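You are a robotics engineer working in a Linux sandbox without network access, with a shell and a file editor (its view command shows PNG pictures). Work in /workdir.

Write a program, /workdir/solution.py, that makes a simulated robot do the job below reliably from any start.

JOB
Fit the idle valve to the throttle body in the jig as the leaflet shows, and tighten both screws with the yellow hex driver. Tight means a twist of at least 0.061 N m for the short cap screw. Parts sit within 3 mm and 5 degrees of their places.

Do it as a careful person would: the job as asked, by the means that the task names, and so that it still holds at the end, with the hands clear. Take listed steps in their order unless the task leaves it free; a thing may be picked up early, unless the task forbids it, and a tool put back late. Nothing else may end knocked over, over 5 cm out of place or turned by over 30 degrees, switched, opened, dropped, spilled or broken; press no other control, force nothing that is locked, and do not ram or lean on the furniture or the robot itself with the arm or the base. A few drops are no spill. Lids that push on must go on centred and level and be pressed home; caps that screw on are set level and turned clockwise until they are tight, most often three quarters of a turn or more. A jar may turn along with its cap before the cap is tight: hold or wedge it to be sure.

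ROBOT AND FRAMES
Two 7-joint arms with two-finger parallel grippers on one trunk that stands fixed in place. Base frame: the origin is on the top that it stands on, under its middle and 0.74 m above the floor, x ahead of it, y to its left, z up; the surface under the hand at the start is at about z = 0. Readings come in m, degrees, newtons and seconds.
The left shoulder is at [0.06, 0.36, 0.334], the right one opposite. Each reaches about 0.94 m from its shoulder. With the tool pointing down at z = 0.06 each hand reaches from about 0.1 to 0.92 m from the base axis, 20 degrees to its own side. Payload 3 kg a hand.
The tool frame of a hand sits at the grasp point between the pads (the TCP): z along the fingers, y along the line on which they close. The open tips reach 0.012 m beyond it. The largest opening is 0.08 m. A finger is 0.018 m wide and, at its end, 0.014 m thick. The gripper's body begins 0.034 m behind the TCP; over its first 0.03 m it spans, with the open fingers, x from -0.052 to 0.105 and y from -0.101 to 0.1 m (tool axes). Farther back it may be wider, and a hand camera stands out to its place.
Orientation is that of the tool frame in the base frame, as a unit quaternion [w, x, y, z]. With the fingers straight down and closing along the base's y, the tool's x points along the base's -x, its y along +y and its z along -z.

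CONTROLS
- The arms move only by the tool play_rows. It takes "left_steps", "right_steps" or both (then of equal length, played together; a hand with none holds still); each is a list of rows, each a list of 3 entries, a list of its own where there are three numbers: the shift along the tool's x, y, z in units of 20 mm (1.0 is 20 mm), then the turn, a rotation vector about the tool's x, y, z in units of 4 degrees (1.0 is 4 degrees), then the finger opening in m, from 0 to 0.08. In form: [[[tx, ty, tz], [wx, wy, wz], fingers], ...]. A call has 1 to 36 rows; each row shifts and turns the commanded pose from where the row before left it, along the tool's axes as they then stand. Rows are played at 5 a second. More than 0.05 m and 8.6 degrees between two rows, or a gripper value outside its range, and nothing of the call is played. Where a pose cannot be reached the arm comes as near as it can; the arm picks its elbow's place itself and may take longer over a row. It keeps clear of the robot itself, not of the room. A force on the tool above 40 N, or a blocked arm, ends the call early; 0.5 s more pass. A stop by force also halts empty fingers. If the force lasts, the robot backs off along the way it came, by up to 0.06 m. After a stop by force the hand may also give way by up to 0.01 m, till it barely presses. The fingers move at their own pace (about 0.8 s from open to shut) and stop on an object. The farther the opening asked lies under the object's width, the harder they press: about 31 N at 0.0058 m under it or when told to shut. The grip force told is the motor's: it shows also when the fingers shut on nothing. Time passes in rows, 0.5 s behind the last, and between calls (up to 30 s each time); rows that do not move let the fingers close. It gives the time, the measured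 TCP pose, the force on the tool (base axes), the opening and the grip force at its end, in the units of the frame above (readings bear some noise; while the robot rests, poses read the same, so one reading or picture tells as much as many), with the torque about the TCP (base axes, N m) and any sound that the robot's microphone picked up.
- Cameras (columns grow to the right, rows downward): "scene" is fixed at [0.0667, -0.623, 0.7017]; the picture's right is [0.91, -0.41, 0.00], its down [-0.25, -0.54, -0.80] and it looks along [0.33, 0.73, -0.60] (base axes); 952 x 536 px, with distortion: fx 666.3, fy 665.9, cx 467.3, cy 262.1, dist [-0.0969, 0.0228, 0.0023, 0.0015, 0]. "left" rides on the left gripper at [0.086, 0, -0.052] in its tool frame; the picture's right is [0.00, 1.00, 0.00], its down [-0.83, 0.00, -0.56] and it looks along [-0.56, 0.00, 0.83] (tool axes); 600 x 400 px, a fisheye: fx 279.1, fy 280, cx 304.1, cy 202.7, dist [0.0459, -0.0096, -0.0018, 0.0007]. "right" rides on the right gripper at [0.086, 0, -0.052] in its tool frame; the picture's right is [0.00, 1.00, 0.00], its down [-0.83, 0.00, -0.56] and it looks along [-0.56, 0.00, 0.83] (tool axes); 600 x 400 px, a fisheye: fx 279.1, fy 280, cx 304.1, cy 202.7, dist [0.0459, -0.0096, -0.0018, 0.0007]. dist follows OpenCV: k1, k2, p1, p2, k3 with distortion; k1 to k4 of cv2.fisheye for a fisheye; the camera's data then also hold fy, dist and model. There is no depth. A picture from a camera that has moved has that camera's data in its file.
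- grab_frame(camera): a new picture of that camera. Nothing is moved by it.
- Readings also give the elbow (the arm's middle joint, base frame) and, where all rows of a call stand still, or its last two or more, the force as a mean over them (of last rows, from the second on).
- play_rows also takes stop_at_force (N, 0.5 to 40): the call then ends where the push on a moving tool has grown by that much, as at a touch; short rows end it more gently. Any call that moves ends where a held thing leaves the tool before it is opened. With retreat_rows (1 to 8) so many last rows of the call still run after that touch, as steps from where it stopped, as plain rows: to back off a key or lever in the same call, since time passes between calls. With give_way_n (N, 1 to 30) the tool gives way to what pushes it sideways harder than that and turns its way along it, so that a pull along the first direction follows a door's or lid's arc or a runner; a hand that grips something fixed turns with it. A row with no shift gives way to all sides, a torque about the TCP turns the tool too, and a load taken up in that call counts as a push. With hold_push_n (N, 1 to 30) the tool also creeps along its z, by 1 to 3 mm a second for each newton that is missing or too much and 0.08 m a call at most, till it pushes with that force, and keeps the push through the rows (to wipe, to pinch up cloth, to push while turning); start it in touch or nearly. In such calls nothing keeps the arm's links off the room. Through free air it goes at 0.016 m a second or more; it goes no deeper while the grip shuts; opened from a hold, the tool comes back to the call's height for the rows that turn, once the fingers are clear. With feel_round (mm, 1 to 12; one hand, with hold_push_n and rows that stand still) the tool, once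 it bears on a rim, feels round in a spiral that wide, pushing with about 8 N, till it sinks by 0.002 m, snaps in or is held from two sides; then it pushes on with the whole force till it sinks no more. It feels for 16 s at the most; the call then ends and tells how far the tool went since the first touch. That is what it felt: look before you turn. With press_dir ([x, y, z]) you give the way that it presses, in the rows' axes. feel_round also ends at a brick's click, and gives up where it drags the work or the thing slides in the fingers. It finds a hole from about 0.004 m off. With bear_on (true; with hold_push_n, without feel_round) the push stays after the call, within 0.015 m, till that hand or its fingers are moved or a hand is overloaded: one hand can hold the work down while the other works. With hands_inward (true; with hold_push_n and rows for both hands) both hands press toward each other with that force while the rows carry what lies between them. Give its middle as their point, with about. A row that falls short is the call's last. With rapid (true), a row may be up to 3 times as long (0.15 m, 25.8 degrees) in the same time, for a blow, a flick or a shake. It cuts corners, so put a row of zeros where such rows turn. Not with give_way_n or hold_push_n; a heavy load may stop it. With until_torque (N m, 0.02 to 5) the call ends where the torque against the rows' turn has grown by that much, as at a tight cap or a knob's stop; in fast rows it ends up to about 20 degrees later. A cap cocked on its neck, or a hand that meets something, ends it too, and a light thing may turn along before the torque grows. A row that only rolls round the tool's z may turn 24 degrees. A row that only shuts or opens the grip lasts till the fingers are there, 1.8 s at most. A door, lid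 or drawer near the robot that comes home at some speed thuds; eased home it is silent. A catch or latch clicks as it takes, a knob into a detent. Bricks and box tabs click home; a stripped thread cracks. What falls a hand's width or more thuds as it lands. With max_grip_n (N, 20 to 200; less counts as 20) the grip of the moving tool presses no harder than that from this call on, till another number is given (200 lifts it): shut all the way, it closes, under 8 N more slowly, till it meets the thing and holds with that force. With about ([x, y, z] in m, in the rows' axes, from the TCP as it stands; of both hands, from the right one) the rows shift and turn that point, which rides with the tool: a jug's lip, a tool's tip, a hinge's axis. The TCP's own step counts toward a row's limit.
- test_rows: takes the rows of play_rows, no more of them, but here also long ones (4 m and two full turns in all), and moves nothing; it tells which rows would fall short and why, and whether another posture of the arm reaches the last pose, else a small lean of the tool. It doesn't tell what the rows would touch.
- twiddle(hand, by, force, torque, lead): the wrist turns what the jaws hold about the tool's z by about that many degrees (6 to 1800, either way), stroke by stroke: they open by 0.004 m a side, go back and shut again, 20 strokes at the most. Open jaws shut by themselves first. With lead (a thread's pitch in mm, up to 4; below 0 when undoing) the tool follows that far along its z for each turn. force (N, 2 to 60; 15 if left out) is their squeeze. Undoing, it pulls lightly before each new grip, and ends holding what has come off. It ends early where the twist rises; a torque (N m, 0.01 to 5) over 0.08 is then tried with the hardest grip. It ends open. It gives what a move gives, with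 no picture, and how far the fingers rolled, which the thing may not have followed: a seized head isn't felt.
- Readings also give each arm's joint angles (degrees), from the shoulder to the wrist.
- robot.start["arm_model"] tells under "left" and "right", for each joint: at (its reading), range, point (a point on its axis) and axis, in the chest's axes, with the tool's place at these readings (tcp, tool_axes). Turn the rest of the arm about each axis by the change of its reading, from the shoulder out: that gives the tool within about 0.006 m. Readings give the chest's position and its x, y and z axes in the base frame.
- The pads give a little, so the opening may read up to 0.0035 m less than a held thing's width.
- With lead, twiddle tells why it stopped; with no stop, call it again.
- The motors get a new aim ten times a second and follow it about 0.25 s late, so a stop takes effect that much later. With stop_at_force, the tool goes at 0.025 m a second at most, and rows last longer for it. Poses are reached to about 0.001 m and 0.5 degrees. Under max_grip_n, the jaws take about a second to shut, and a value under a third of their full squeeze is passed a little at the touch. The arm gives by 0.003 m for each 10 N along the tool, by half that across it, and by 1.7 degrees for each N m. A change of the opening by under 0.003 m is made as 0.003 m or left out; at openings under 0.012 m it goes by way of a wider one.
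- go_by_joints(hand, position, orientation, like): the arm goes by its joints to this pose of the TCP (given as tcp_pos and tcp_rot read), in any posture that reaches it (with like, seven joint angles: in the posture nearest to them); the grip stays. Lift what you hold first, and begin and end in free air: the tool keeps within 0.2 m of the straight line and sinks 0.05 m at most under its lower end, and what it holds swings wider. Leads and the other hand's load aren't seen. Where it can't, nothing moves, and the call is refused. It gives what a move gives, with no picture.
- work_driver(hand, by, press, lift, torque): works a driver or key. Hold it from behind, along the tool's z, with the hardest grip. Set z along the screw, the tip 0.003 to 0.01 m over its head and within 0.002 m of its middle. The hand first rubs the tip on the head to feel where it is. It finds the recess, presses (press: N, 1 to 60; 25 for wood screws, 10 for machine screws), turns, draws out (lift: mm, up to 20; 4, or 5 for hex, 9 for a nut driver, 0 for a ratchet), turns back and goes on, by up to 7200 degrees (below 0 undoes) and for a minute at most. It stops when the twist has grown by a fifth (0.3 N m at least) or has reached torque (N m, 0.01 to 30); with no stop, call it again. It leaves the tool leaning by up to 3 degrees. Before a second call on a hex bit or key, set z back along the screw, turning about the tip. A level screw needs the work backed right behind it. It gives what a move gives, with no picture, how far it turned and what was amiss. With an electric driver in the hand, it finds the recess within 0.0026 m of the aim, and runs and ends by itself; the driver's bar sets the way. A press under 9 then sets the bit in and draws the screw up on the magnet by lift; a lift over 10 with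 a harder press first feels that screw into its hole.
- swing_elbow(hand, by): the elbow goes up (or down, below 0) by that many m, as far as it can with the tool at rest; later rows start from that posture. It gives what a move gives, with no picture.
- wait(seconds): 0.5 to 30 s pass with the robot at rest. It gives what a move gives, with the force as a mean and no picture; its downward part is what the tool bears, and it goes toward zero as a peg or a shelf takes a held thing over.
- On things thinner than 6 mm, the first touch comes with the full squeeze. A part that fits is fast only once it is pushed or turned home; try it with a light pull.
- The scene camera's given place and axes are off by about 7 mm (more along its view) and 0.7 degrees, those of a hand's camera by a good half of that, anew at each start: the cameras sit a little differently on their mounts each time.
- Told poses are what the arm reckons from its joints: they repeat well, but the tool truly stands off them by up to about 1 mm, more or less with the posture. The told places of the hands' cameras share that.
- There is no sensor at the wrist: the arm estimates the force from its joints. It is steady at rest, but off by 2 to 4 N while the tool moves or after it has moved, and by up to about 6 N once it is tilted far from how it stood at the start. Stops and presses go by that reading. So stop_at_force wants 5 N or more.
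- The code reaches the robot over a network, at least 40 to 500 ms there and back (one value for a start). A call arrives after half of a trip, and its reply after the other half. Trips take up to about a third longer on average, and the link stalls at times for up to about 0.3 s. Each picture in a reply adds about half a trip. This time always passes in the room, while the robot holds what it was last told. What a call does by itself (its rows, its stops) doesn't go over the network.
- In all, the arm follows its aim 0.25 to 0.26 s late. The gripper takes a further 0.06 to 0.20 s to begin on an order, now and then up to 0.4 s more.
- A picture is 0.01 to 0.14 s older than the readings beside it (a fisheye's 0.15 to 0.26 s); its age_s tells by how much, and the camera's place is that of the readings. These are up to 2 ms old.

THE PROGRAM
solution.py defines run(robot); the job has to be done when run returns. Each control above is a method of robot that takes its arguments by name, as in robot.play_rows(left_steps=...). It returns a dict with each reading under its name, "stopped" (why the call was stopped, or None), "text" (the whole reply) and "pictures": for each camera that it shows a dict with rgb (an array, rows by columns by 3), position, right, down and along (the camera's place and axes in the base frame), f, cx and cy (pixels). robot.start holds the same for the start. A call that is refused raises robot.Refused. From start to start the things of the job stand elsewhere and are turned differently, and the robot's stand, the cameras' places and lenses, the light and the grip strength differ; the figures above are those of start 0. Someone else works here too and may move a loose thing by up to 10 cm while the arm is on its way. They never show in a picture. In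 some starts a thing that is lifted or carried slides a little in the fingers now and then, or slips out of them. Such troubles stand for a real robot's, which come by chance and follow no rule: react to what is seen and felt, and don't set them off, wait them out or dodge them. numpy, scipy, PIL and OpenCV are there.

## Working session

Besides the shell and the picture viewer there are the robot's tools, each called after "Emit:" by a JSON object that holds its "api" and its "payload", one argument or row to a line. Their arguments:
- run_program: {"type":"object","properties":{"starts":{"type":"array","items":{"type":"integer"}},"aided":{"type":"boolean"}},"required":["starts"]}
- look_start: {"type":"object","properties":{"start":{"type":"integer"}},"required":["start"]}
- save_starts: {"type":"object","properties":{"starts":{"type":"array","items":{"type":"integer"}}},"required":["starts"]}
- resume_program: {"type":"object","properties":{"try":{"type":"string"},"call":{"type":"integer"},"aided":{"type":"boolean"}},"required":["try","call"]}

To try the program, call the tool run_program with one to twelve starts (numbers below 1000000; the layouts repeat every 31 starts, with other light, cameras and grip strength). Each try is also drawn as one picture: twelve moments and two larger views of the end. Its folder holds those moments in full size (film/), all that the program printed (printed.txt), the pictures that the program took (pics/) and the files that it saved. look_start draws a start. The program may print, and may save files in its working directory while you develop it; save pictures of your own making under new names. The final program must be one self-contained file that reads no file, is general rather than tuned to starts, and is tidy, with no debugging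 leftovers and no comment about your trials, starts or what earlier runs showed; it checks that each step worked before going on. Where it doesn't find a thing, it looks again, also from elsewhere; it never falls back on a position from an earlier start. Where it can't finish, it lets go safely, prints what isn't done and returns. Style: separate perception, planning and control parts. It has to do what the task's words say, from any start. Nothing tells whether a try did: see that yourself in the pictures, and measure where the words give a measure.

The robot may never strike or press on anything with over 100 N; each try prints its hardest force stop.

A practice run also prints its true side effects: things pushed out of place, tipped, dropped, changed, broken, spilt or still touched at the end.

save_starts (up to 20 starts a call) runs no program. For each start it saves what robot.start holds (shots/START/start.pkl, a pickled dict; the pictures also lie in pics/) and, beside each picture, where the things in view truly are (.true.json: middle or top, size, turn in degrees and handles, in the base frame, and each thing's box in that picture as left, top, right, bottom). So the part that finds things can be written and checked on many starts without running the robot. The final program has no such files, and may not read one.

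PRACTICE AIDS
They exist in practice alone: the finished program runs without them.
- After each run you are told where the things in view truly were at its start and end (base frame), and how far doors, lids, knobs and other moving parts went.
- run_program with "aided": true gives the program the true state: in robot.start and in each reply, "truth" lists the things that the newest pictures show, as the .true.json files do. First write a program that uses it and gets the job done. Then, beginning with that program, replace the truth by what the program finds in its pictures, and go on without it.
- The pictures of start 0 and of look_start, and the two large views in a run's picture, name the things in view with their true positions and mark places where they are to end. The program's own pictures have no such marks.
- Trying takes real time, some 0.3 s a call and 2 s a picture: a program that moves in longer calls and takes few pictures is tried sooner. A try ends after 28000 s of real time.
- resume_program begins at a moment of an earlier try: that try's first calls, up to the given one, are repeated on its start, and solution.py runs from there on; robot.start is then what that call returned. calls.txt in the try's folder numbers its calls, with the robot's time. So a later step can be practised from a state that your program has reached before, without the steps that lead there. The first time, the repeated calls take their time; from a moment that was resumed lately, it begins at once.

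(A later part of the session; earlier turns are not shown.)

```bash
cd /workdir; cat src/f_job.py
```

```text
# ======================================================================================
# The job: finding the parts
# ======================================================================================

def around(point, radius):
    """A point and four more round it: what a picture of something there has to show."""
    return point + np.array([0 * X, X, -X, Y, -Y]) * radius


def bearing(point, toward):
    return np.degrees(np.arctan2(*(toward - point)[1::-1]))


class Scout:
    """Takes the hands' cameras to where they see things, and enters in the scene what they show."""

    COUNTS = ((PLATE, 1), (MOTOR, 1), (SLIDE, 1), (SCREW, 2))
    CONVINCING = {"slide": 0.33, "motor": 0.25, "plate": 0.3, "screw": 0.15, "driver": 0.25}

    def __init__(self, crew):
        self.crew, self.scene, self.planner = crew, crew.scene, crew.planner
        self.mounts = {side: np.eye(4) for side in SIDES}
        self.surveys = 0

    def snap(self, arm):
        screens = [fingers(round(arm.gap, 3)).at(arm.pose), *self.crew.trunk,
                   *self.planner.bulk(replace(self.crew.other(arm.side).hand, load=None))]
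        return View(self.crew.link.picture(arm.side), arm.side, self.mounts[arm.side], screens)

    def look(self, points, distance, slant, bearings=(), arms=None):
        """A list with one view of the points, or with none if no arm gets a sight of them."""
        target = points.mean(0)
        screens = [thing for thing in self.scene.solid if thing.name == "jig" or thing.distance(points, 1).min() > MM]
        for arm in arms or self.crew.nearest(target):
            choice = self.planner.viewpoint(arm.hand, points, *eyes_round(target, distance, slant, bearings),
                                            self.crew.obstacles(arm.side, alone=True), screens + self.crew.trunk)
            if choice:
                self.crew.go_alone(choice)
                return [self.snap(arm)]
        return []

    def look_twice(self, points, distance=0.14, slant=35):
        views = self.look(points, distance, slant)
        if not views:
            raise Setback("no camera gets a sight of it")
        first = bearing(points.mean(0), views[0].eye)
        return views + self.look(points, distance, slant, (first - 95, first + 95))

    def _overview(self):
        """Views of the whole table from above, each time from other places."""
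        views, stray = [], 0.04 * min(self.surveys, 1) * heading(130 * self.surveys)
        self.surveys += 1
        for arm, ys in zip(self.crew.arms.values(), ((0.25, 0.12, 0.0), (-0.42, -0.3, -0.18))):
            for y, rolls in zip(ys, ((0, 180), (90, -90), (0, 180))):
                eye = np.array([0.27, y, 0.41]) + stray
                poses = np.array([looking(eye, eye * [1, 1, 0] + 0.03 * X, roll) for roll in rolls])
                things = self.crew.obstacles(arm.side, alone=True)
                costs = np.where(self.planner.hand_room(poses, arm.gap, things, fine=False) > 5 * MM, 0, np.inf)
                choice = self.planner.choose(arm.hand, poses[:, None], costs, things)
                if choice:
                    self.crew.go_alone(choice)
                    views.append(self.snap(arm))
        return views

    def _round_the_jig(self):
        top = around(apply(self.scene.bench, 0.107 * Z), 0.022)
        return [view for arm, way in zip(self.crew.arms.values(), (1, -1))
                for distance, slant, toward in ((0.14, 25, 180), (0.14, 40, 90), (0.22, 45, -120), (0.14, 30, 0))
                for view in self.look(top, distance, slant, [toward * way], [arm])]

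    def _low_sweep(self):
        """Closer views of the jig's base and, if that was tried before, of the whole table."""
        spots = [(apply(self.scene.bench, 0.075 * heading(way) + 0.02 * Z), [way]) for way in range(0, 360, 90)]
        if self.surveys > 2:
            spots += [(spot, []) for spot in grid((0.17, 0.42), np.arange(-0.55, 0.45, 0.19), [0.005])
                      if min(thing.distance(spot[None], 1)[0] for thing in self.scene.solid) > 0]
        return [view for spot, ways in spots for view in self.look(around(spot, 0.01), 0.2, 20, ways)]

    def _calibrate(self, views, spans):
        for side, change in calibrate(views, self.scene.fixtures, self.scene.others, spans).items():
            self.mounts[side] = self.mounts[side] @ change

    def find_fixtures(self):
        """Find the jig, the holders and the leaflet, and learn how the cameras sit on their mounts."""
        scene = self.scene
        scene.fixtures, scene.others, scene.unknown = [], [], [LOW_AIR]
        self.mounts = {side: np.eye(4) for side in SIDES}
        views = self._overview()
        (score, bench), (other_score, leaflet) = (match_footprint(views, [JIG, HOLDERS], [0]),
                                                  match_footprint(views, [LEAFLET], range(-44, 45, 2)))
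        if score < 0.5 or other_score < 0.3:
            raise Setback("the jig or the leaflet was not seen")
        leaflet = LEAFLET.at(leaflet)
        scene.fixtures, scene.others = [JIG.at(bench), HOLDERS.at(bench)], [leaflet]
        self._calibrate(views, (10, 8, 6, 4, 3))
        scene.others.append(DRIVER.at(scene.bench @ STAND))
        scene.unknown = [Thing("low air", [box((100, 1000), (-900, 900), (0, 75))])]
        views += self._round_the_jig()
        self._calibrate(views, (16, 14, 12, 10, 8, 6, 5, 4, 3))
        for side in SIDES:
            if agreement([view for view in views if view.side == side], scene.fixtures[0], scene.others) < 0.4:
                raise Setback(f"the {side} camera's pictures do not fit the jig")
        adjust(views, [leaflet], scene.fixtures, [Slack([leaflet], (20, 20, 0), (0, 0, 4))], (8, 5, 3, 2))
        scene.others = [leaflet, DRIVER.at(scene.bench @ STAND)]
        self._take_stock(views)
        scene.unknown = []

    def _take_stock(self, views):
        """Enter as loose what looks most like the parts that are not yet in their seats."""
        scene = self.scene
        scene.loose = []
        for view in views:
            view.discount(scene.fixtures + scene.others)
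        for model, count in ((DRIVER, 1), *self.COUNTS):
            count -= sum(thing.name == model.name for thing in scene.others + scene.fitted)
            if count > 0:
                spots = suspects(model, views, scene.fixtures, scene.solid, (0.35, -0.1), (0.33, 0.6))[0]
                found = [examine(model, spot, views, scene.fixtures, scene.solid) for spot in spots[:4 * count + 2]]
                for score, part in sorted(found, key=lambda entry: -entry[0])[:count + 2 * (model is SCREW)]:
                    fresh = all(np.linalg.norm(part.middle - thing.middle) > 8 * MM for thing in scene.loose)
                    if fresh and score > 0.4 * self.CONVINCING[model.name]:
                        scene.loose.append(part)

    def find(self, model):
        """A part of this kind that lies about, as seen from close by."""
        for search in range(4):
            if search:
                print(f"Looking for the {model.name} again.")
                self._take_stock(self._overview() + self._low_sweep())
            for guess in [thing for thing in self.scene.loose if thing.name == model.name]:
                part = self._inspect(model, guess)
                if part:
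                    return part
        raise Setback(f"the {model.name} was not found")

    def _inspect(self, model, guess):
        scene = self.scene
        try:
            views = self.look_twice(around(guess.middle, 4 * MM), 0.2 if model is DRIVER else 0.14)
        finally:
            scene.forget(guess)
        screens = [thing for thing in scene.solid if thing.name != model.name or thing in scene.fitted]
        for view in views:
            view.discount(scene.fixtures)
        spots = suspects(model, views, scene.fixtures, screens, guess.middle[:2], (0.03, 0.03))[0][:3]
        spots = [*spots, np.r_[guess.middle[:2], floor_under(guess.middle[None], scene.fixtures)]]
        score, part = max((examine(model, spot, views, scene.fixtures, screens) for spot in spots), key=lambda entry: entry[0])
        if score < self.CONVINCING[model.name]:
            return None
        scene.forget(part)
        scene.loose.insert(0, part)
        if model is SLIDE:
            part.pose = self._hole_up(part, views, screens)
        return part

    def _hole_up(self, slide, views, screens):
        """The slide's pose with its z toward the end that has the hole."""
        toward = bearing(0 * Z, slide.pose[:3, 2])
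        for way in (toward, toward + 180, toward + 90):
            if abs(hole_seen(slide, views, screens)) < 0.12:
                slant = 60 if abs(slide.pose[2, 2]) < 0.5 else 15
                views = views + self.look(around(slide.middle, 4 * MM), 0.14, slant, [way])
        vote = hole_seen(slide, views, screens)
        if not vote:
            raise Setback("neither end of the slide was seen")
        return slide.pose if vote > 0 else slide.pose @ shift(SLIDE.bounds[1][2] * Z) @ turn(X, 180)

    def last_look(self, arm, part):
        """How far a part lies from where it was thought to be, seen by the hand that is about to take it."""
        views, screens = [self.snap(arm)], [thing for thing in self.scene.solid if thing is not part]
        if views[0].sees(part.shell(3 * MM), screens).mean() < 0.5:
            return 0 * Z
        steps = np.arange(-3, 3.1, 0.5) * MM
        seen = best_match([part], views, screens, grid(steps, steps, [0]))[0]
        adjust(views, [seen], screens, [Slack([seen], 1.5, 1)], (3, 2))
        if likeness(seen, views, screens)[0] < 0.6 * self.CONVINCING[part.name]:
            self.scene.forget(part)
            raise Setback(f"the {part.name} is no longer there")
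        return (seen.middle - part.middle) * [1, 1, 0]

    def at_seat(self, model, seat):
        """The part as it is in its seat or stuck just over it, or None."""
        scene, part = self.scene, model.at(seat.pose)
        if model is SLIDE:
            views = self.look_twice(around(seat.axis(seat.mouth + MM), 4 * MM), slant=15)
            register(views, scene.fixtures, scene.fitted, scene.others)
            return part if slide_in_bore(part, views) else None
        scene.forget(part)
        target = seat.axis(seat.mouth + 8 * MM)
        scene.loose.append(part)
        try:
            views = self.look_twice(around(target, 2 * MM), 0.2 if model is DRIVER else 0.14, 45)
        finally:
            scene.loose.remove(part)
        part, score = find_seated(part, seat.mouth - seat.pose[2, 3], views, scene.fixtures, scene.fitted, scene.others)
        return part if score > 0.8 * self.CONVINCING[model.name] else None

    def post_watcher(self, arm, target, poses):
        """Bring the other camera to where it sees the target across the line of sight of the arm's own."""
        watcher, own = self.crew.other(arm.side), bearing(target, apply(arm.pose, CAMERA[:3, 3]))
        screens = self.scene.solid + self.planner.sweep(arm.hand, [arm.holding(shift(target) @ frame(arm.held.pose[:3, :3]))])
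        choice = self.planner.viewpoint(watcher.hand, around(target, 5 * MM), *eyes_round(target, 0.14, 62, (own - 90, own + 90)),
                                        self.crew.obstacles(watcher.side) + self.planner.sweep(arm.hand, poses), screens)
        if choice:
            with contextlib.suppress(Setback):
                self.crew.travel(choice)

    def gauge(self, arm):
        """Measure the held part against the fixtures, and enter how it sits in the hand."""
        scene = self.scene
        views = [self.snap(each) for each in self.crew.arms.values() if not self.crew.parked(each.side)]
        held, score = find_held(arm.held, arm.pose, views, scene.fixtures, scene.fitted, scene.others)
        if score < 0.5 * self.CONVINCING[held.name]:
            raise Setback(f"the {held.name} was not seen in the hand")
        arm.load = held.at(inverse(arm.pose) @ held.pose)


# ======================================================================================
# The job: fitting the parts
# ======================================================================================

ATTEMPTS = 10
NUDGES = [0 * X] + [far * MM * heading(way + 30 * far) for far in (0.6, 1.2) for way in (0, 180, 120, 300, 60, 240)]


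class Fitter:
    """Takes parts from where they lie to their seats."""

    def __init__(self, crew, scout):
        self.crew, self.scout, self.scene, self.planner = crew, scout, crew.scene, crew.planner
        self.way_back = []      # seats in which the held part can be put down again

    def install(self, model, seats, tried=None):
        """Get a part of this kind into one of the seats. It may already be in the one that was tried."""
        for _ in range(ATTEMPTS):
            try:
                part = tried and self.scout.at_seat(model, tried)
                if part and tried.holds(part):
                    return part
                if part:
                    print(f"The {model.name} is not home in its seat.")
                    self.scene.loose.insert(0, part)
                tried, part = None, part or self.scout.find(model)
                plan = self.plan(part, NECKS[model.name], seats) or self._plan_to_free(part)
                arm = self.pick(part, plan)
                seat, way = self.choose_seat(arm, plan.seats)
                tried = seat if seat.guided else None
                self.place(arm, seat, way)
            except Setback as setback:
                print(f"Setback with the {model.name}: {setback}")
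                self.recover()
        raise Setback(f"the {model.name} could not be put in its seat")

    def _obstacles(self, arm, part):
        return [thing for thing in self.crew.obstacles(arm.side, alone=True) if thing is not part]

    def plan(self, part, necks, seats):
        line = apply(part.pose, np.outer(np.linspace(0, part.bounds[1][2], 5), Z))
        floors = set(floor_under(line, self.scene.fixtures))
        plans = [self.planner.transfer(arm.hand, part, necks, floors, seats, self._obstacles(arm, part))
                 for arm in self.crew.arms.values()]
        return min(filter(None, plans), key=lambda plan: plan.cost, default=None)

    def _plan_to_free(self, part):
        """A plan that lays a part on the open table, because it cannot be fitted from the way it lies."""
        arms = self.crew.nearest(part.middle)
        things = self._obstacles(arms[0], part)
        if part.pose[2, 2] < -0.9:
            plan = self.plan(part, NECKS[part.name], spare_seats(part.at(part.pose @ turn(Y, 90)), things, range(0, 360, 180)))
        else:
            picks = self.planner.rough_picks(part, floor_under(part.middle[None], self.scene.fixtures)[0], things)
            plans = [self.planner.rescue(arm.hand, part, picks, self._obstacles(arm, part)) for arm in arms]
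            plan = min(filter(None, plans), key=lambda plan: plan.cost, default=None)
        if not plan:
            self.scene.forget(part)
            raise Setback("no hand gets at it")
        print(f"Moving the {part.name} to the open table first.")
        return plan

    def pick(self, part, plan):
        arm, (above, end) = self.crew.arms[plan.pick.side], plan.pick.poses
        arm.grip(plan.opening)
        self.crew.go_alone(plan.pick)
        try:
            arm.feel(raised(end, 0.035), force=10, pace=5 * MM)
            end = shift(0.7 * self.scout.last_look(arm, part)) @ end
            arm.move(raised(end, 0.03))
            arm.feel(raised(end, 0.012), force=8, pace=4 * MM)
            if arm.feel(end, force=8, pace=2 * MM) > 1.8 * MM:
                raise Setback("the fingers met something on their way down")
            arm.grip(0)
            if not plan.widths[0] < arm.gap < plan.widths[1]:
                gap = arm.gap
                arm.grip(plan.opening)
                raise Setback(f"the fingers closed to {gap / MM:.1f} mm")
            self.way_back = spare_seats(part.at(end @ plan.grip), self._obstacles(arm, part))
            arm.load = part.at(plan.grip)
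            self.scene.forget(part)
            arm.move(raised(end, 0.02), pace=5 * MM)
        finally:
            arm.rise_to(above[2, 3])
        if arm.gap < plan.widths[0] - MM:
            raise Setback("it has shifted in the fingers")
        return arm

    def choose_seat(self, arm, seats):
        placing = self.planner.placing(arm.hand, arm.load.pose, arm.gap + MM, seats, self._obstacles(arm, None))
        if not placing:
            raise Setback("the hand does not get to the seat")
        return placing

    def place(self, arm, seat, way):
        self.crew.go_alone(way)
        try:
            if seat.guided:
                self.scout.post_watcher(arm, seat.axis(seat.mouth + 4 * MM), way.poses)
                self._insert(arm, seat)
            else:
                arm.feel(raised(way.poses[1], 0.015), pace=5 * MM)
                arm.feel(way.poses[1])
                self.scene.loose.insert(0, arm.held)
            arm.load = None
            arm.grip(min(max(arm.gap + MM + RELEASE, 0.014), WIDE_OPEN))
            arm.move(raised(arm.aim, 0.015), pace=4 * MM)
        finally:
            arm.rise_to(way.poses[0][2, 3])

    def _insert(self, arm, seat):
        """Line the held part up by sight and lower it by touch; where it catches, lift it and try just beside."""
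        def holding_at(height, nudge=0 * X):
            return arm.holding(frame(seat.pose[:3, :3], seat.axis(height) + nudge))

        arm.feel(holding_at(seat.mouth + 0.012), pace=4 * MM)
        self.scout.gauge(arm)
        arm.move(holding_at(arm.held.pose[2, 3]), pace=2 * MM)
        arm.feel(holding_at(seat.mouth + 2.5 * MM), pace=2 * MM)
        for nudge in NUDGES:
            self.scout.gauge(arm)
            height, release = arm.held.pose[2, 3], seat.release(arm.load.pose)[2, 3]
            if self.planner.hand_room([holding_at(release + MM)], arm.gap, self.scene.solid)[0] < 0:
                raise Setback("it has shifted too far in the fingers")
            arm.move(holding_at(height, nudge), pace=2 * MM)
            pressing = 2 * MM if release < seat.pose[2, 3] + 0.1 * MM else 0
            arm.feel(raised(arm.aim, release - pressing - height))
            if arm.held.pose[2, 3] < release + 1.2 * MM:
                return
            arm.move(raised(arm.aim, 2 * MM))
        raise Setback("it did not go in")

    def recover(self):
        """Put down what is held, and take both hands out of the way."""
        for arm in self.crew.arms.values():
            if arm.load:
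                with contextlib.suppress(Setback):
                    self.crew.park(self.crew.other(arm.side).side)
                    self.place(arm, *self.choose_seat(arm, self.way_back))
        self.crew.park_both()


# ======================================================================================
# The job: tightening the screws
# ======================================================================================

class Tightener:
    """Turns a screw with the held driver, stroke by stroke, until it is tight."""

    STROKE = 240            # degrees: four flats of the hexagon, so that the key fits again after it
    PLAY = 4                # degrees between the key and the recess
    RECESS = 3 * MM
    STOP_TORQUE, PROOF_TORQUE = 0.25, 0.16

    def __init__(self, fitter, arm, screw):
        self.fitter, self.scout, self.arm, self.screw = fitter, fitter.scout, arm, screw
        self.bias = 0 * X       # by how much the arm's reckoning is off at this place
        self.nudge, self.yaw, self.first = 0 * X, 0, None

    @staticmethod
    def seat_on(screw):
        top = apply(screw.pose, SCREW.bounds[1][2] * Z)
        return Seat(shift(top), top[2])

    @property
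    def top(self):
        return self.seat_on(self.screw).mouth

    @top.setter
    def top(self, height):
        self.screw.pose = raised(self.screw.pose, height - self.top)

    @property
    def depth(self):
        """How far the key's tip is below the top of the head."""
        return self.top - self.arm.held.pose[2, 3]

    def _over_head(self, height, nudge, yaw):
        place = self.seat_on(self.screw).axis(self.top + height) - self.bias + nudge
        return self.arm.holding(frame(self.first, place) @ turn(Z, -yaw))

    def _gauge(self):
        self.scout.gauge(self.arm)
        self.arm.load.pose = inverse(self.arm.pose) @ shift(-self.bias) @ self.arm.held.pose

    def _line_up(self):
        """Wind the wrist back for a stroke, and measure the tip from two opposite turns of the hand."""
        arm, chain = self.arm, self.fitter.planner.chains[self.arm.side]
        clockwise = np.sign(chain.axes[6] @ chain.tool[:3, 2])
        wound = np.degrees(chain.low[6] if clockwise > 0 else chain.high[6]) + 4 * clockwise
        arm.roll(clockwise * (wound - np.degrees(arm.hand.posture[6])) + 180)
        self.first = aligned(Z, 0 * Z, arm.held.pose[:3, 0])[:3, :3] @ turn(Z, 180)[:3, :3]
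        turns = [self._over_head(height, 0 * X, yaw) for height in (0.045, -0.01) for yaw in range(0, 360, 45)]
        self.scout.post_watcher(arm, self.seat_on(self.screw).axis(self.top + 5 * MM), turns)
        arm.feel(self._over_head(0.012, 0 * X, 180), pace=4 * MM)
        self._gauge()
        arm.move(self._over_head(0.01, 0 * X, 180), pace=2 * MM)
        tip = arm.load.pose[:3, 3]
        arm.roll(-180)
        self.scout.gauge(arm)
        self.bias = arm.pose[:3, :3] @ (arm.load.pose[:3, 3] - tip) / 2 * [1, 1, 0]
        arm.load.pose = inverse(arm.pose) @ shift(-self.bias) @ arm.held.pose

    def _enter(self):
        """Dab the key on the head, a little turned or shifted each time, until it sinks into the recess."""
        arm, ring = self.arm, [0.8 * MM * heading(way) for way in (0, 180, 60, 240, 120, 300)]
        tries = [(self.nudge, self.yaw)] * 2
        for nudge in [0 * X, 0 * X] + ring + [0 * X] + [2 * nudge for nudge in ring]:
            tries += [(nudge, self.yaw + turned) for turned in (0, 10, -10, 20, -20, 30)]
            self.yaw += 5 if len(tries) % 12 == 8 else -5
        for count, (nudge, yaw) in enumerate(tries):
            yaw %= 60
            above = self._over_head(3 * MM, nudge, yaw)
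            if count % 12 == 2:
                arm.move(raised(arm.aim, max(0, above[2, 3] - arm.aim[2, 3])), pace=3 * MM)
                self._gauge()
                above = self._over_head(3 * MM, nudge, yaw)
            arm.move(raised(arm.aim, max(0, above[2, 3] - arm.aim[2, 3])), above, raised(above, -5.3 * MM), pace=2 * MM)
            if self.depth > 1.2 * MM:
                self.nudge, self.yaw = 0.7 * nudge, yaw
                return
        raise Setback("the key found no recess")

    def _proves_tight(self, idle):
        """Turn on by a few degrees, and tell whether the screw stands the torque."""
        turned = 0
        while turned < 18 and self.arm.twisting - idle < self.PROOF_TORQUE:
            self.arm.roll(3)
            turned += 3
        tight = self.arm.twisting - idle >= self.PROOF_TORQUE
        self.arm.roll(-5)
        return tight

    def _stroke(self):
        """Turn the screw by one stroke, and wind back. Tells whether it has come tight instead."""
        arm = self.arm
        idle = arm.twisting
        stopped = arm.roll(self.STROKE + self.PLAY, hold_push_n=5, until_torque=self.STOP_TORQUE)
        if self.depth > self.RECESS + 2.5 * MM:
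            raise Setback("the key went down beside the head")
        engaged = self.depth > 0.6 * self.RECESS
        self.top = self.top - self.depth + engaged * self.RECESS
        if stopped and self._proves_tight(idle):
            return True
        arm.move(arm.holding(raised(arm.aim @ arm.load.pose, self.depth + 4.5 * MM) @ turn(Z, 3)), pace=3 * MM)
        spin = (arm.aim @ arm.load.pose)[:3, 0] @ self.first
        arm.roll(self.yaw - (-np.degrees(np.arctan2(spin[1], spin[0])) + 20) % 360 + 20)
        return False

    def tighten(self):
        _, way = self.fitter.choose_seat(self.arm, [self.seat_on(self.screw)])
        self.fitter.crew.go_alone(way)
        try:
            self._line_up()
            for _ in range(24):
                self._enter()
                if self._stroke():
                    break
            else:
                raise Setback("the screw turns without coming tight")
            if self.top > PLATE_TOP + 7 * MM:
                raise Setback("the screw has stuck with its head above the plate")
        finally:
            self.arm.rise_to(way.poses[0][2, 3])


# ======================================================================================
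# The job: its steps
# ======================================================================================

class Job:
    STEPS = ["finding the jig", "fitting the slide", "fitting the motor", "fitting the plate", "putting in the screws",
             "tightening the screws", "putting the driver back"]

    def __init__(self, robot):
        self.scene = Scene()
        self.crew = Crew(Link(robot), self.scene)
        self.scout = Scout(self.crew)
        self.fitter = Fitter(self.crew, self.scout)
        self.stand = None

    def _seat(self, height, mouth, **more):
        return Seat(raised(self.scene.bench, height * MM), mouth * MM, **more)

    def find_jig(self):
        for _ in range(4):
            try:
                self.crew.park_both()
                self.scout.find_fixtures()
                self.stand = Seat(self.scene.bench @ STAND, STAND_TOP, spins=range(0, 360, 60))
                return
            except Setback as setback:
                print(f"Setback with the jig: {setback}")
        raise Setback("the jig was not found")

    def fit_slide(self):
        slide = self.fitter.install(SLIDE, [self._seat(70, BOSS_TOP, brim=BOSS_TOP * MM)])
        self.scene.fitted.append(slide)

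    def fit_motor(self):
        self.scene.fitted.append(self.fitter.install(MOTOR, [self._seat(BOSS_TOP - 14.4, BOSS_TOP)]))

    def fit_plate(self):
        seat = self._seat(POST_TOP, BOSS_TOP + 45.6, spins=range(90, 360, 180))
        self.scene.fitted.append(self.fitter.install(PLATE, [seat]))

    def put_in_screws(self):
        seats = [Seat(self.scene.bench @ shift(np.array([0, y, 97.5]) * MM), PLATE_TOP, PLATE_TOP, entry=self.scene.fitted[-1])
                 for y in (-POST_Y, POST_Y)]
        while seats:
            screw = self.fitter.install(SCREW, seats)
            self.scene.fitted.append(screw)
            seats = [seat for seat in seats if not seat.holds(screw)]

    def _take_driver(self, screw):
        driver = self.fitter.install(DRIVER, [self.stand], tried=self.stand)
        self.scene.others.append(driver)
        plan = self.fitter.plan(driver, [WORKING_GRIP], [Tightener.seat_on(screw)])
        if not plan:
            raise Setback("no hand gets at the driver")
        arm = self.fitter.pick(driver, plan)
        taken = aligned(Z, self.stand.pose[:3, 3], (plan.pick.poses[1] @ plan.grip)[:3, 0])
        self.fitter.way_back = [Seat(taken, STAND_TOP, spins=range(1))]
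        return arm

    def tighten_screws(self):
        screws = [part for part in self.scene.fitted if part.name == "screw"]
        for _ in range(ATTEMPTS):
            try:
                arm = next((arm for arm in self.crew.arms.values() if arm.load), None) or self._take_driver(screws[0])
                while screws:
                    Tightener(self.fitter, arm, screws[0]).tighten()
                    screws.pop(0)
                return
            except Setback as setback:
                print(f"Setback with the driver: {setback}")
                self.fitter.recover()
        raise Setback("a screw could not be tightened")

    def put_driver_back(self):
        self.fitter.recover()
        self.scene.others.append(self.fitter.install(DRIVER, [self.stand], tried=self.stand))

    def run(self):
        actions = [self.find_jig, self.fit_slide, self.fit_motor, self.fit_plate, self.put_in_screws,
                   self.tighten_screws, self.put_driver_back]
        for count, action in enumerate(actions):
            try:
                action()
            except Setback as setback:
                print(f"Giving up: {setback}. Not done: {', '.join(self.STEPS[count:])}.")
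                break
            print(f"Done: {self.STEPS[count]}.")
        self.fitter.recover()


def run(robot):
    Job(robot).run()
```

```bash
cd /workdir; ls runs | tail -5; ls runs/026_start47 | head -40; head -130 runs/026_start47/log.txt | cut -c1-200
```

```text
025_start28
025_start3
025_start30
025_start8
026_start47
calls.txt
d0049_insp_slide.jpg
d0070_held_slide.jpg
d0074_held_slide.jpg
d0086_bore.jpg
d0093_insp_motor.jpg
d0108_held_motor.jpg
d0112_held_motor.jpg
d0125_seat_motor.jpg
d0130_insp_plate.jpg
d0152_held_plate.jpg
d0156_held_plate.jpg
d0166_seat_plate.jpg
d0266_insp_plate.jpg
d0338_seat_plate.jpg
d0537_seat_plate.jpg
d0610_insp_plate.jpg
d0747_seat_plate.jpg
d0821_insp_plate.jpg
d0895_insp_plate.jpg
d0970_seat_plate.jpg
d1174_seat_plate.jpg
d1377_seat_plate.jpg
d1578_seat_plate.jpg
d1772_seat_plate.jpg
dev.pkl
film
film.png
log.txt
pics
printed.txt
solution.py
[c2 t4 r2]    travel right [ 300. -520.  380.] cost 1.2 [-30. -50.  -3. 154.  -2.  76. -31.] off 0 2.2s
[c4 t8 r5]    travel left [300. 520. 380.] cost 1.3 [-30. -51.  -3. 154.  -2.  76. -31.] off 0 2.3s
[c5 t11 r6]    travel left [333. 250. 332.] cost 0.9 [  8. -34.   8. 148.  10.  85.  12.] off 0 1.3s
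[c7 t14 r8]    travel left [276.  63. 327.] cost 0.7 [ 43. -20.  17. 138. -10.  80. -28.] off 1 1.0s
[c9 t16 r10]    travel left [333.   0. 332.] cost 0.9 [ 31.  -9.  16. 127.  17.  77.  40.] off 3 1.2s
[c12 t21 r13]    travel left [300. 520. 380.] cost 1.3 [-30. -50.  -3. 154.  -2.  76. -31.] off 0 2.1s
[c13 t24 r14]    travel right [ 333. -420.  332.] cost 0.8 [-17. -36.   6. 150.  -0.  85. -13.] off 0 0.9s
[c15 t26 r17]    travel right [ 276. -243.  327.] cost 1.6 [ 33. -50.  10. 161. -14.  81. -47.] off 0 1.2s
[c17 t29 r19]    travel right [ 333. -180.  332.] cost 1.0 [ 15. -28.  12. 144.  14.  83.  20.] off 1 1.3s
[c18 t29 r20] footprint 0.85 [ 360. -180.    0.    0.    0.    0.]
[c18 t29 r21] footprint 0.57 [ 504. -124.    0.    0.    0.    0.]
[c20 t36 r25]    travel right [ 300. -520.  380.] cost 1.2 [-30. -51.  -3. 154.  -2.  76. -31.] off 0 2.8s
[c23 t43 r29]    travel left [ 380. -204.  180.] cost 1.3 [ 62.  32.   1.  95. -11.  63.  41.] off 1 3.9s
[c25 t46 r32]    travel left [ 377. -177.  186.] cost 0.9 [ 39.  20.  20. 120.  13.  29. -19.] off 1 1.6s
[c27 t51 r35]    travel left [ 315. -207.  245.] cost 2.5 [  43.   24.   32.  103.  -36.   67. -152.] off 3 2.1s
[c29 t54 r38]    travel left [ 339. -175.  185.] cost 0.8 [  51.   21.   12.  112.    2.   50. -120.] off 1 1.0s
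[c33 t60 r42]    travel left [300. 520. 380.] cost 1.3 [-30. -51.  -3. 154.  -2.  76. -31.] off 0 2.9s
[c35 t64 r44]    travel right [ 395. -147.  174.] cost 1.1 [ 28.  -4.   6. 147.  -6.  50.  10.] off 2 1.9s
[c37 t68 r47]    travel right [ 418. -190.  162.] cost 0.7 [  8.   5.   5. 141.  35.  64. -46.] off 0 1.4s
[c39 t72 r49]    travel right [350. -52. 190.] cost 1.4 [ 49.  21.  12. 118. -30.  96.  33.] off 3 1.4s
[c41 t75 r52]    travel right [ 388. -118.  157.] cost 0.7 [ 26.  15.  12. 126.  -5.  77. -55.] off 2 1.5s
[c42 t75 r56] agreement 0.62
[c42 t75 r56] agreement 0.64
[c42 t75 r62]    examine plate 0.11 [  2. -29.  14.] tilt 0 14
[c42 t75 r64]    examine plate 0.05 [ 6. 36. 14.] tilt 0 14
[c42 t75 r65]    examine plate 0.71 [-70. 200.  15.] tilt 1 14
[c42 t75 r66]    examine plate 0.00 [ 43. 425.   2.] tilt 0 14
[c42 t75 r66]    examine plate 0.03 [ 22. 351.   2.] tilt 0 14
[c42 t75 r67]    examine plate 0.00 [ 294. -141.    2.] tilt 0 14
[c42 t75 r72]    examine motor 0.53 [ 23. 353.  31.] tilt 0 14
[c42 t75 r73]    examine motor 0.03 [-114.  286.   30.] tilt 1 14
[c42 t75 r74]    examine motor 0.00 [163. 245.  14.] tilt 98 14
[c42 t75 r75]    examine motor 0.02 [-224.  691.   30.] tilt 0 14
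[c42 t75 r75]    examine motor 0.00 [ 49. 679.  12.] tilt 101 14
[c42 t75 r76]    examine motor 0.00 [316. 686.   9.] tilt 108 14
[c42 t75 r81]    examine slide 0.70 [-111.  290.   12.] tilt 179 14
[c42 t75 r82]    examine slide 0.00 [161. 245.  10.] tilt 85 14
[c42 t75 r82]    examine slide 0.03 [-201.  680.    8.] tilt 89 14
[c42 t75 r82]    examine slide 0.00 [ 63. 677.   8.] tilt 91 14
[c42 t75 r88]    examine screw 0.37 [  37. -127.    4.] tilt 83 14
[c42 t75 r89]    examine screw 0.00 [ 27. 358.   5.] tilt 79 14
[c42 t75 r90]    examine screw 0.45 [-131.  108.    3.] tilt 85 14
[c42 t75 r90]    examine screw 0.11 [193. 672.   4.] tilt 86 14
[c42 t75 r90]    examine screw 0.16 [-326.  128.    4.] tilt 84 14
[c42 t75 r91]    examine screw 0.00 [-36. -19.  16.] tilt 82 14
[c42 t75 r91]    examine screw 0.00 [-106.  287.    3.] tilt 85 14
[c42 t75 r92]    examine screw 0.05 [144. 240.   4.] tilt 84 14
[c42 t75 r92]    examine screw -0.09 [146. 196.   3.] tilt 85 14
[c42 t75 r93]    examine screw 0.00 [15. 29. 16.] tilt 84 14
[c42 t75 r93] stock [('plate', [291.0, 25.0, 15.0]), ('motor', [384.0, 178.0, 31.0]), ('slide', [250.0, 115.0, 12.0]), ('screw', [229.0, -67.0, 3.0]), ('screw', [397.0, -302.0, 4.0]), ('screw', [34.0,
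[c42 t75 r93] bench [ 360.44 -175.15   -0.02   -0.      0.     -0.06] mounts [array([ 1.18, -0.47,  3.85, -0.26,  0.22, -0.44]), array([ 6.37,  4.09, -8.41, -0.02, -0.35, -0.01])] leaflet [ 515.84 -12
[c42 t75 r93] PRINT Done: finding the jig.
[c44 t110 r107]    travel right [ 300. -520.  380.] cost 1.2 [-30. -51.  -3. 154.  -2.  76. -31.] off 1 13.8s
[c46 t113 r109]    travel left [285.  83.  78.] cost 0.8 [ 27.  12.  17. 148.  20.  45. -63.] off 1 1.7s
[c48 t116 r112]    travel left [212.  87.  78.] cost 1.2 [ 40.   7.  27. 155. -30.  45. -98.] off 0 1.2s
[c49 t116 r114]    examine slide 0.83 [-111.  290.   13.] tilt 179 2
[c49 t116 r114]    examine slide 0.83 [-111.  290.   13.] tilt 179 2
[c49 t116 r114]    hole -0.30
[c49 t116 r114]    hole -0.30
[c49 t116 r114]    hole -0.30
[c49 t116 r114]    hole -0.30
[c49 t116 r114] inspect slide [-111.34  290.28    1.01] ax[ 0.5 -0.3 57.3] x-6 21s
[c49 t116 r120] plan slide ('right', 'cost 2.9', 'open 28', 'grip', array([-10.38,   0.  ,  23.05]), 'lean -14', 'tilt 14', 'pickcost 1.2') 5s
[c50 t124 r123]   grip 28.0 -> 28.1 0.1
[c53 t130 r126]    travel left [300. 520. 380.] cost 1.3 [-30. -51.  -3. 154.  -3.  76. -31.] off 0 3.0s
[c56 t136 r129]    travel right [250. 111. 136.] cost 1.2 [ 43.  18.  26. 126. -18.  51. -16.] off 1 3.3s
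[c57 t141 r131]   feel left 0.2  tcp [-110.05  285.23   61.02] ax[  1.6 -13.5 -55.7] x-81 err[ 0.34 -0.46  0.17] F[-1.3  0.4 -0.7] gap 28.1
[c58 t141 r132] last look [-0.32  0.58 -0.  ] like 0.84
[c60 t145 r134]   feel left 0.2  tcp [-111.05  285.83   38.02] ax[  1.6 -13.5 -55.7] x-81 err[-0.43 -0.23  0.2 ] F[-2.2 -0.9 -0.6] gap 28.1
[c61 t147 r135]   feel left 0.7  tcp [-110.55  286.03   26.52] ax[  1.6 -13.5 -55.7] x-81 err[ 0.08 -0.12  0.66] F[-0.9 -0.6 -0.8] gap 28.1
[c62 t148 r136]   grip 0.0 -> 14.8 21.3
[c63 t150 r137]   move held [-111.28  290.45   20.87] ax[ 0.5 -0.2 57.3] x99 err[ 0.32 -0.2  -0.1 ] F[-2.1 -0.9 -0.7] gap 14.8
[c64 t152 r140]   move held [-111.88  290.65  110.97] ax[ 0.5 -0.2 57.3] x99 err[-0.24 -0.04 -0.01] F[-0.8  0.1 -1.6] gap 14.8
[c64 t152 r141] seat [-0. -0. 70.] ax[-0.  -0.  57.3] x60 cost 0.9 0s
[c65 t155 r144]    travel right [ 358. -179.  186.] cost 0.9 [ 22. -14.  12. 156.  -4.  50. -23.] off 3 3.0s
[c67 t160 r150]    travel left [385. -78. 130.] cost 6.0 [ 29.  21.  12. 136. 111.  54. -14.] off 2 5.6s
[c68 t165 r154]   feel left -0.3  held [ -0.18   0.29 113.26] ax[-0.  -0.1 57.3] x60 err[-0.18  0.25 -0.25] F[ 0.3  0.4 -0.5] gap 14.8
[c70 t165 r157] held slide like 0.52 views 2 at [ -0.17   0.61 113.7 ] ax[-0.6 -0.6 57.3] x60 change [ 0.29  0.15  0.44 -0.25 -0.74 -0.04] 0.5s
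[c71 t167 r158]   move held [ -0.05   0.1  114.14] ax[ 0.1 -0.1 57.3] x60 err[-0.06  0.06  0.47] F[-0.8  0.7  0.7] gap 14.8
[c72 t169 r161]   feel left 0.0  held [  0.05   0.2  104.04] ax[ 0.1 -0.1 57.3] x60 err[ 0.05  0.1  -0.  ] F[-1.3  0.4 -0.9] gap 14.8
[c74 t169 r163] held slide like 0.53 views 2 at [  0.12  -0.42 104.61] ax[-0.  -0.  57.3] x60 change [-0.5  -0.37  0.58 -0.12  0.06 -0.01] 0.5s
[c75 t172 r165]   move held [  0.12  -0.42 104.71] ax[-0.  -0.  57.3] x60 err[ 0.1  -0.41  0.1 ] F[-1.3  0.6 -0.8] gap 14.8
[c76 t175 r168]   feel left 0.5  held [ 0.02 -0.12 93.21] ax[-0.  -0.  57.3] x60 err[-0.01 -0.09  0.49] F[-2.1  0.8 -1.4] gap 14.8
[c77 t176 r169]   grip 23.8 -> 23.8 0.1
[c82 t186 r175]    travel left [300. 520. 380.] cost 1.3 [-29. -51.  -3. 154.  -3.  76. -31.] off 0 3.2s
[c83 t187 r176]    travel right [ 386. -142.  172.] cost 0.4 [ 23.  -5.  11. 149.   1.  47. -28.] off 0 1.0s
[c85 t190 r178]    travel right [ 403. -131.  155.] cost 0.3 [ 23.  11.  11. 131.  -2.  69. -28.] off 1 1.0s
[c86 t190 r179]    hole 0.30
[c86 t190 r179]    hole 0.30
[c86 t190 r179] in bore True [1.0, 1.0] hole 0.30
[c86 t190 r179] PRINT Done: fitting the slide.
[c88 t194 r182]    travel right [ 300. -520.  380.] cost 1.2 [-30. -51.  -3. 154.  -2.  76. -31.] off 0 2.1s
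[c90 t199 r185]    travel left [392. 153. 107.] cost 0.8 [ 14.   6.  15. 148.  10.  40. -97.] off 3 2.6s
[c92 t201 r187]    travel left [360. 130.  92.] cost 0.9 [ 32.  13.  13. 142. -28.  55. -95.] off 2 1.1s
[c93 t201 r189]    examine motor 0.77 [ 23. 353.  31.] tilt 0 2
[c93 t201 r189]    examine motor 0.77 [ 23. 353.  31.] tilt 0 2
[c93 t201 r189] inspect motor [ 22.21 353.21   0.73] ax[ 0.  -0.1 57.3] x-1 10s
[c93 t201 r196] plan motor ('left', 'cost 2.1', 'open 31', 'grip', array([-12.31,   0.  ,  56.89]), 'lean -14', 'tilt 14', 'pickcost 1.2') 7s
[c94 t212 r200]   grip 30.8 -> 31.3 0.1
[c95 t215 r202]    travel left [384. 177. 169.] cost 1.2 [ 25.  -7.   6. 151.  -4.  48. -13.] off 3 1.9s
[c96 t219 r204]   feel left 0.3  tcp [ 23.68 351.57  94.22] ax[ -9.5  10.  -55.6] x134 err[ 0.18 -0.3   0.25] F[-1.8  0.  -0.5] gap 31.3
[c97 t219 r205] last look [ 0.54 -0.11  0.  ] like 0.81
[c99 t222 r207]   feel left -0.1  tcp [ 23.88 351.47  70.82] ax[ -9.5  10.  -55.6] x134 err[ 0.02 -0.33 -0.08] F[-1.   0.3 -1.1] gap 31.3
[c100 t225 r208]   feel left -0.1  tcp [ 23.78 351.57  58.82] ax[ -9.5  10.  -55.6] x134 err[-0.15 -0.17 -0.1 ] F[-1.2  0.8 -0.6] gap 31.3
[c101 t226 r209]   grip 0.0 -> 17.6 20.9
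[c102 t228 r211]   move held [ 22.23 352.83  21.14] ax[-0.1  0.1 57.3] x-46 err[-0.52 -0.19  0.39] F[-2.9  0.5 -1.8] gap 17.6
[c103 t230 r213]   move held [ 22.73 352.62 110.94] ax[-0.1  0.1 57.3] x-47 err[-0.04 -0.43  0.19] F[-1.3  0.3 -0.9] gap 17.6
[c103 t230 r214] seat [-0.  -0.  87.1] ax[-0.  -0.  57.3] x-120 cost 0.7 0s
[c104 t232 r217]    travel left [ 360. -177.  220.] cost 0.7 [ 53.  23.  12. 104. -18.  63. -46.] off 1 3.1s
[c105 t236 r223]    travel right [ 420. -294.  147.] cost 4.8 [-10.  20.  -3. 134.  47.  90.  78.] off 0 5.1s
[c106 t240 r227]   feel left -0.7  held [ -0.18   0.15 112.84] ax[-0.1 -0.  57.3] x-120 err[-0.24  0.1  -0.66] F[-2.   0.3 -1. ] gap 17.6
[c108 t240 r230] held motor like 0.59 views 2 at [ -0.07  -0.45 112.83] ax[-0.  -0.1 57.3] x-120 change [ 0.46  0.4  -0.01 -0.06  0.07 -0.17] 0.7s
[c109 t243 r232]   move held [  0.13   0.05 112.73] ax[-0.  -0.1 57.3] x-120 err[ 0.15 -0.07 -0.05] F[-1.7  0.2 -0.2] gap 17.6
[c110 t244 r234]   feel left -0.2  held [  0.03  -0.15 103.83] ax[-0.  -0.1 57.3] x-120 err[ 0.04 -0.27 -0.2 ] F[-1.3  0.5 -0.4] gap 17.6
[c112 t244 r237] held motor like 0.58 views 2 at [ -0.06  -0.44 103.7 ] ax[ 0.1  0.5 57.3] x-120 change [ 0.3   0.07 -0.13  0.17 -0.59 -0.22] 0.6s
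[c113 t247 r239]   move held [  0.17  -0.01 103.72] ax[-0.1 -0.  57.3] x-120 err[ 0.09 -0.09 -0.03] F[-1.6  0.4 -0.1] gap 17.6
[c114 t252 r244]   feel left 2.8  held [ 0.07 -0.36 87.91] ax[-0.   0.  57.3] x-120 err[ 0.13 -0.38  2.78] F[-2.2  1.8  4.4] gap 17.6
[c115 t254 r246]   grip 26.6 -> 26.6 0.1
[c120 t264 r251]    travel left [300. 520. 380.] cost 1.3 [-30. -51.  -3. 155.  -2.  76. -31.] off 1 3.3s
[c122 t270 r254]    travel right [ 401. -118.  150.] cost 1.2 [ 16.  26.  19. 115.  -4.  91. -61.] off 1 2.8s
[c124 t272 r258]    travel right [ 420. -195.  161.] cost 0.9 [  6.   6.   5. 140.  38.  67. -50.] off 2 2.5s
[c125 t272 r259] seated motor like 0.65 at [ 0.38 -0.09 87.63] ax[-0.1  0.1 57.3] x-121 0.3s
[c125 t272 r259] PRINT Done: fitting the motor.
[c127 t277 r262]    travel right [299.  50.  91.] cost 0.6 [ 31.  19.  25. 136.  10.  37. -71.] off 2 2.0s
[c129 t280 r265]    travel right [267.  73.  76.] cost 0.9 [ 47.  31.  21. 116. -21.  68. -80.] off 1 1.1s
[c130 t280 r267]    examine plate 0.00 [-81. 200.   2.] tilt 1 2
[c130 t280 r268]    examine plate 0.16 [-79. 192.   5.] tilt 0 2
[c130 t280 r269]    examine plate 0.22 [-74. 207.   5.] tilt 1 2
[c130 t280 r269]    examine plate 0.42 [-76. 196.   6.] tilt 1 2
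[c130 t280 r269] inspect plate [-75.73 196.2    3.87] ax[ 0.   1.2 57.3] x91 10s
```

View /workdir/runs/026_start47/d0130_insp_plate.jpg

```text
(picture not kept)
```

```bash
cd /workdir; sed -n 131,165p runs/026_start47/log.txt | cut -c1-220; python3 -c "
import cv2,numpy as np
a=[cv2.imread('runs/026_start47/'+n) for n in ('d0152_held_plate.jpg','d0156_held_plate.jpg')]
cv2.imwrite('w/a.jpg',np.hstack(a))"; grep -n "" runs/026_start47/calls.txt | sed -n 128,160p | cut -c1-150
```

```text
[c130 t280 r270] plan plate ('left', 'cost 4.6', 'open 49', 'grip', array([-5.92,  0.  , 12.46]), 'lean -12', 'tilt 11', 'pickcost 1.6') 1s
[c131 t287 r273]   grip 49.0 -> 48.6 0.1
[c134 t293 r275]    travel right [ 300. -520.  380.] cost 1.2 [-30. -51.  -3. 154.  -2.  76. -31.] off 1 2.8s
[c137 t297 r277]    travel left [285.  25. 127.] cost 1.6 [ 14.   4.  43. 149. -13.  38. -21.] off 2 1.9s
[c138 t301 r279]   feel left -0.1  tcp [-75.75 199.46  52.12] ax[ -0.4  10.6 -56.3] x91 err[ 0.08 -0.21 -0.06] F[-0.6  1.2 -0.3] gap 48.6
[c139 t301 r280] last look [ 3.28 -0.66 -0.  ] like 0.23
[c141 t305 r281]   feel left -0.2  tcp [-73.35 199.27  29.02] ax[ -0.4  10.6 -56.3] x91 err[ 0.09  0.03 -0.16] F[-1.3  0.5 -1.1] gap 48.6
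[c142 t307 r282]   feel left -0.1  tcp [-73.35 199.17  17.12] ax[ -0.4  10.6 -56.3] x91 err[ 0.09 -0.01 -0.13] F[-1.8  1.5  0.8] gap 48.6
[c143 t309 r284]   grip 0.0 -> 36.0 21.4
[c144 t311 r285]   move held [-73.72 196.39  24.08] ax[ 0.1  1.2 57.3] x-89 err[-0.22  0.65  0.2 ] F[-2.4  0.4 -1.3] gap 36.0
[c145 t313 r287]   move held [-74.02 195.79 113.88] ax[ 0.1  1.2 57.3] x-89 err[-0.48  0.07 -0.  ] F[-2.1  0.6 -2.1] gap 36.0
[c145 t313 r287] seat [ -0.   -0.  105.4] ax[-0.  -0.  57.3] x-90 cost 0.9 0s
[c148 t318 r293]    travel left [ 360. -172.  178.] cost 0.9 [ 52.  27.  11. 103. -12.  62. -21.] off 1 5.3s
[c149 t323 r299]    travel right [ 411. -264.  152.] cost 4.3 [-10.  26.  -0. 130.  45.  99.  51.] off 2 5.3s
[c150 t324 r301]   feel left -0.2  held [  0.46  -0.25 158.9 ] ax[ 0.  -0.  57.3] x-90 err[ 0.46 -0.28 -0.19] F[-1.4  0.5 -1.6] gap 36.0
[c152 t324 r303] held plate like 0.42 views 2 at [  0.72   2.55 167.64] ax[-0.   8.1 56.7] x-90 change [-2.8   0.26  8.74  0.06 -8.16 -0.16] 0.6s
[c153 t327 r306]   move held [ -0.39   0.12 167.13] ax[ 0.1 -0.  57.3] x-90 err[-0.34  0.09 -0.54] F[-1.7 -0.8 -1.8] gap 36.0
[c154 t330 r309]   feel left -0.2  held [  0.51  -0.17 149.43] ax[ 0.1 -0.  57.3] x-90 err[ 0.47 -0.12 -0.21] F[-2.2  0.3 -1.5] gap 36.0
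[c156 t330 r312] held plate like 0.47 views 2 at [  0.42   0.2  150.18] ax[-0.1 -5.1 57.1] x-91 change [-0.38 -0.09  0.75  0.13  5.07 -1.03] 0.6s
[c157 t333 r315]   move held [ -0.38   0.6  174.78] ax[ 0.  -5.  57.1] x-91 err[-0.35  0.27  0.32] F[-1.1  0.  -0.2] gap 36.0
[c157 t333 r315] PRINT Setback with the plate: it has shifted too far in the fingers
[c158 t336 r318]    travel right [ 300. -520.  380.] cost 1.2 [-30. -51.  -3. 154.  -2.  76. -31.] off 0 3.7s
[c161 t341 r325]    travel left [300. 520. 380.] cost 1.3 [-30. -51.  -3. 154.  -2.  76. -31.] off 0 6.7s
[c163 t345 r330]    travel right [ 382. -157.  231.] cost 0.8 [  19.   -8.    6.  142.   18.   68. -100.] off 4 4.6s
[c165 t348 r334]    travel right [ 355. -105.  195.] cost 0.9 [ 38.  14.  13. 124. -19.  91. -80.] off 1 2.7s
[c166 t348 r336] seated plate like 0.02 at [ -2.7   -0.92 105.11] ax[ 1.7 -2.6 57.2] x-92 0.4s
[c166 t348 r336] PRINT Looking for the plate again.
[c168 t353 r341]    travel right [ 300. -520.  380.] cost 1.2 [-30. -51.  -3. 154.  -2.  76. -31.] off 0 5.6s
[c169 t355 r344]    travel left [307. 281. 332.] cost 1.1 [  4. -41.   9. 153.   9.  87.   8.] off 0 2.2s
[c171 t358 r347]    travel left [250.  94. 327.] cost 0.9 [ 39. -29.  22. 145.  -6.  81. -30.] off 0 2.5s
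[c173 t360 r352]    travel left [307.  31. 332.] cost 1.0 [ 24. -16.  21. 134.  20.  78.  36.] off 3 3.2s
[c176 t365 r357]    travel left [300. 520. 380.] cost 1.3 [-30. -51.  -3. 154.  -2.  76. -31.] off 0 4.5s
[c177 t367 r360]    travel right [ 307. -389.  332.] cost 1.0 [-14. -43.   8. 154.   2.  88. -10.] off 1 2.5s
[c179 t370 r364]    travel right [ 250. -212.  327.] cost 1.6 [ 39. -50.  12. 160. -10.  84. -41.] off 0 3.0s
[c181 t372 r368]    travel right [ 307. -149.  332.] cost 1.1 [ 20. -30.  13. 146.  16.  82.  25.] off 1 2.8s
128:128 277.3 s grab_frame
129:129 279.8 s go_by_joints
130:130 280.0 s grab_frame
131:131 286.8 s play_rows
132:132 289.3 s go_by_joints
133:133 291.2 s go_by_joints
134:134 292.9 s go_by_joints
135:135 294.3 s go_by_joints
136:136 295.8 s go_by_joints
137:137 297.4 s go_by_joints
138:138 301.3 s play_rows
139:139 301.6 s grab_frame
140:140 302.9 s play_rows
141:141 304.9 s play_rows
142:142 307.0 s play_rows
143:143 308.9 s play_rows
144:144 310.6 s play_rows
145:145 312.7 s play_rows
146:146 314.4 s go_by_joints
147:147 316.2 s go_by_joints
148:148 318.2 s go_by_joints
149:149 323.0 s go_by_joints
150:150 324.4 s play_rows
151:151 324.6 s grab_frame
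152:152 325.0 s grab_frame
153:153 327.1 s play_rows
154:154 330.1 s play_rows
155:155 330.3 s grab_frame
156:156 330.7 s grab_frame
157:157 332.8 s play_rows
158:158 336.0 s go_by_joints
159:159 337.9 s go_by_joints
160:160 339.6 s go_by_joints
```

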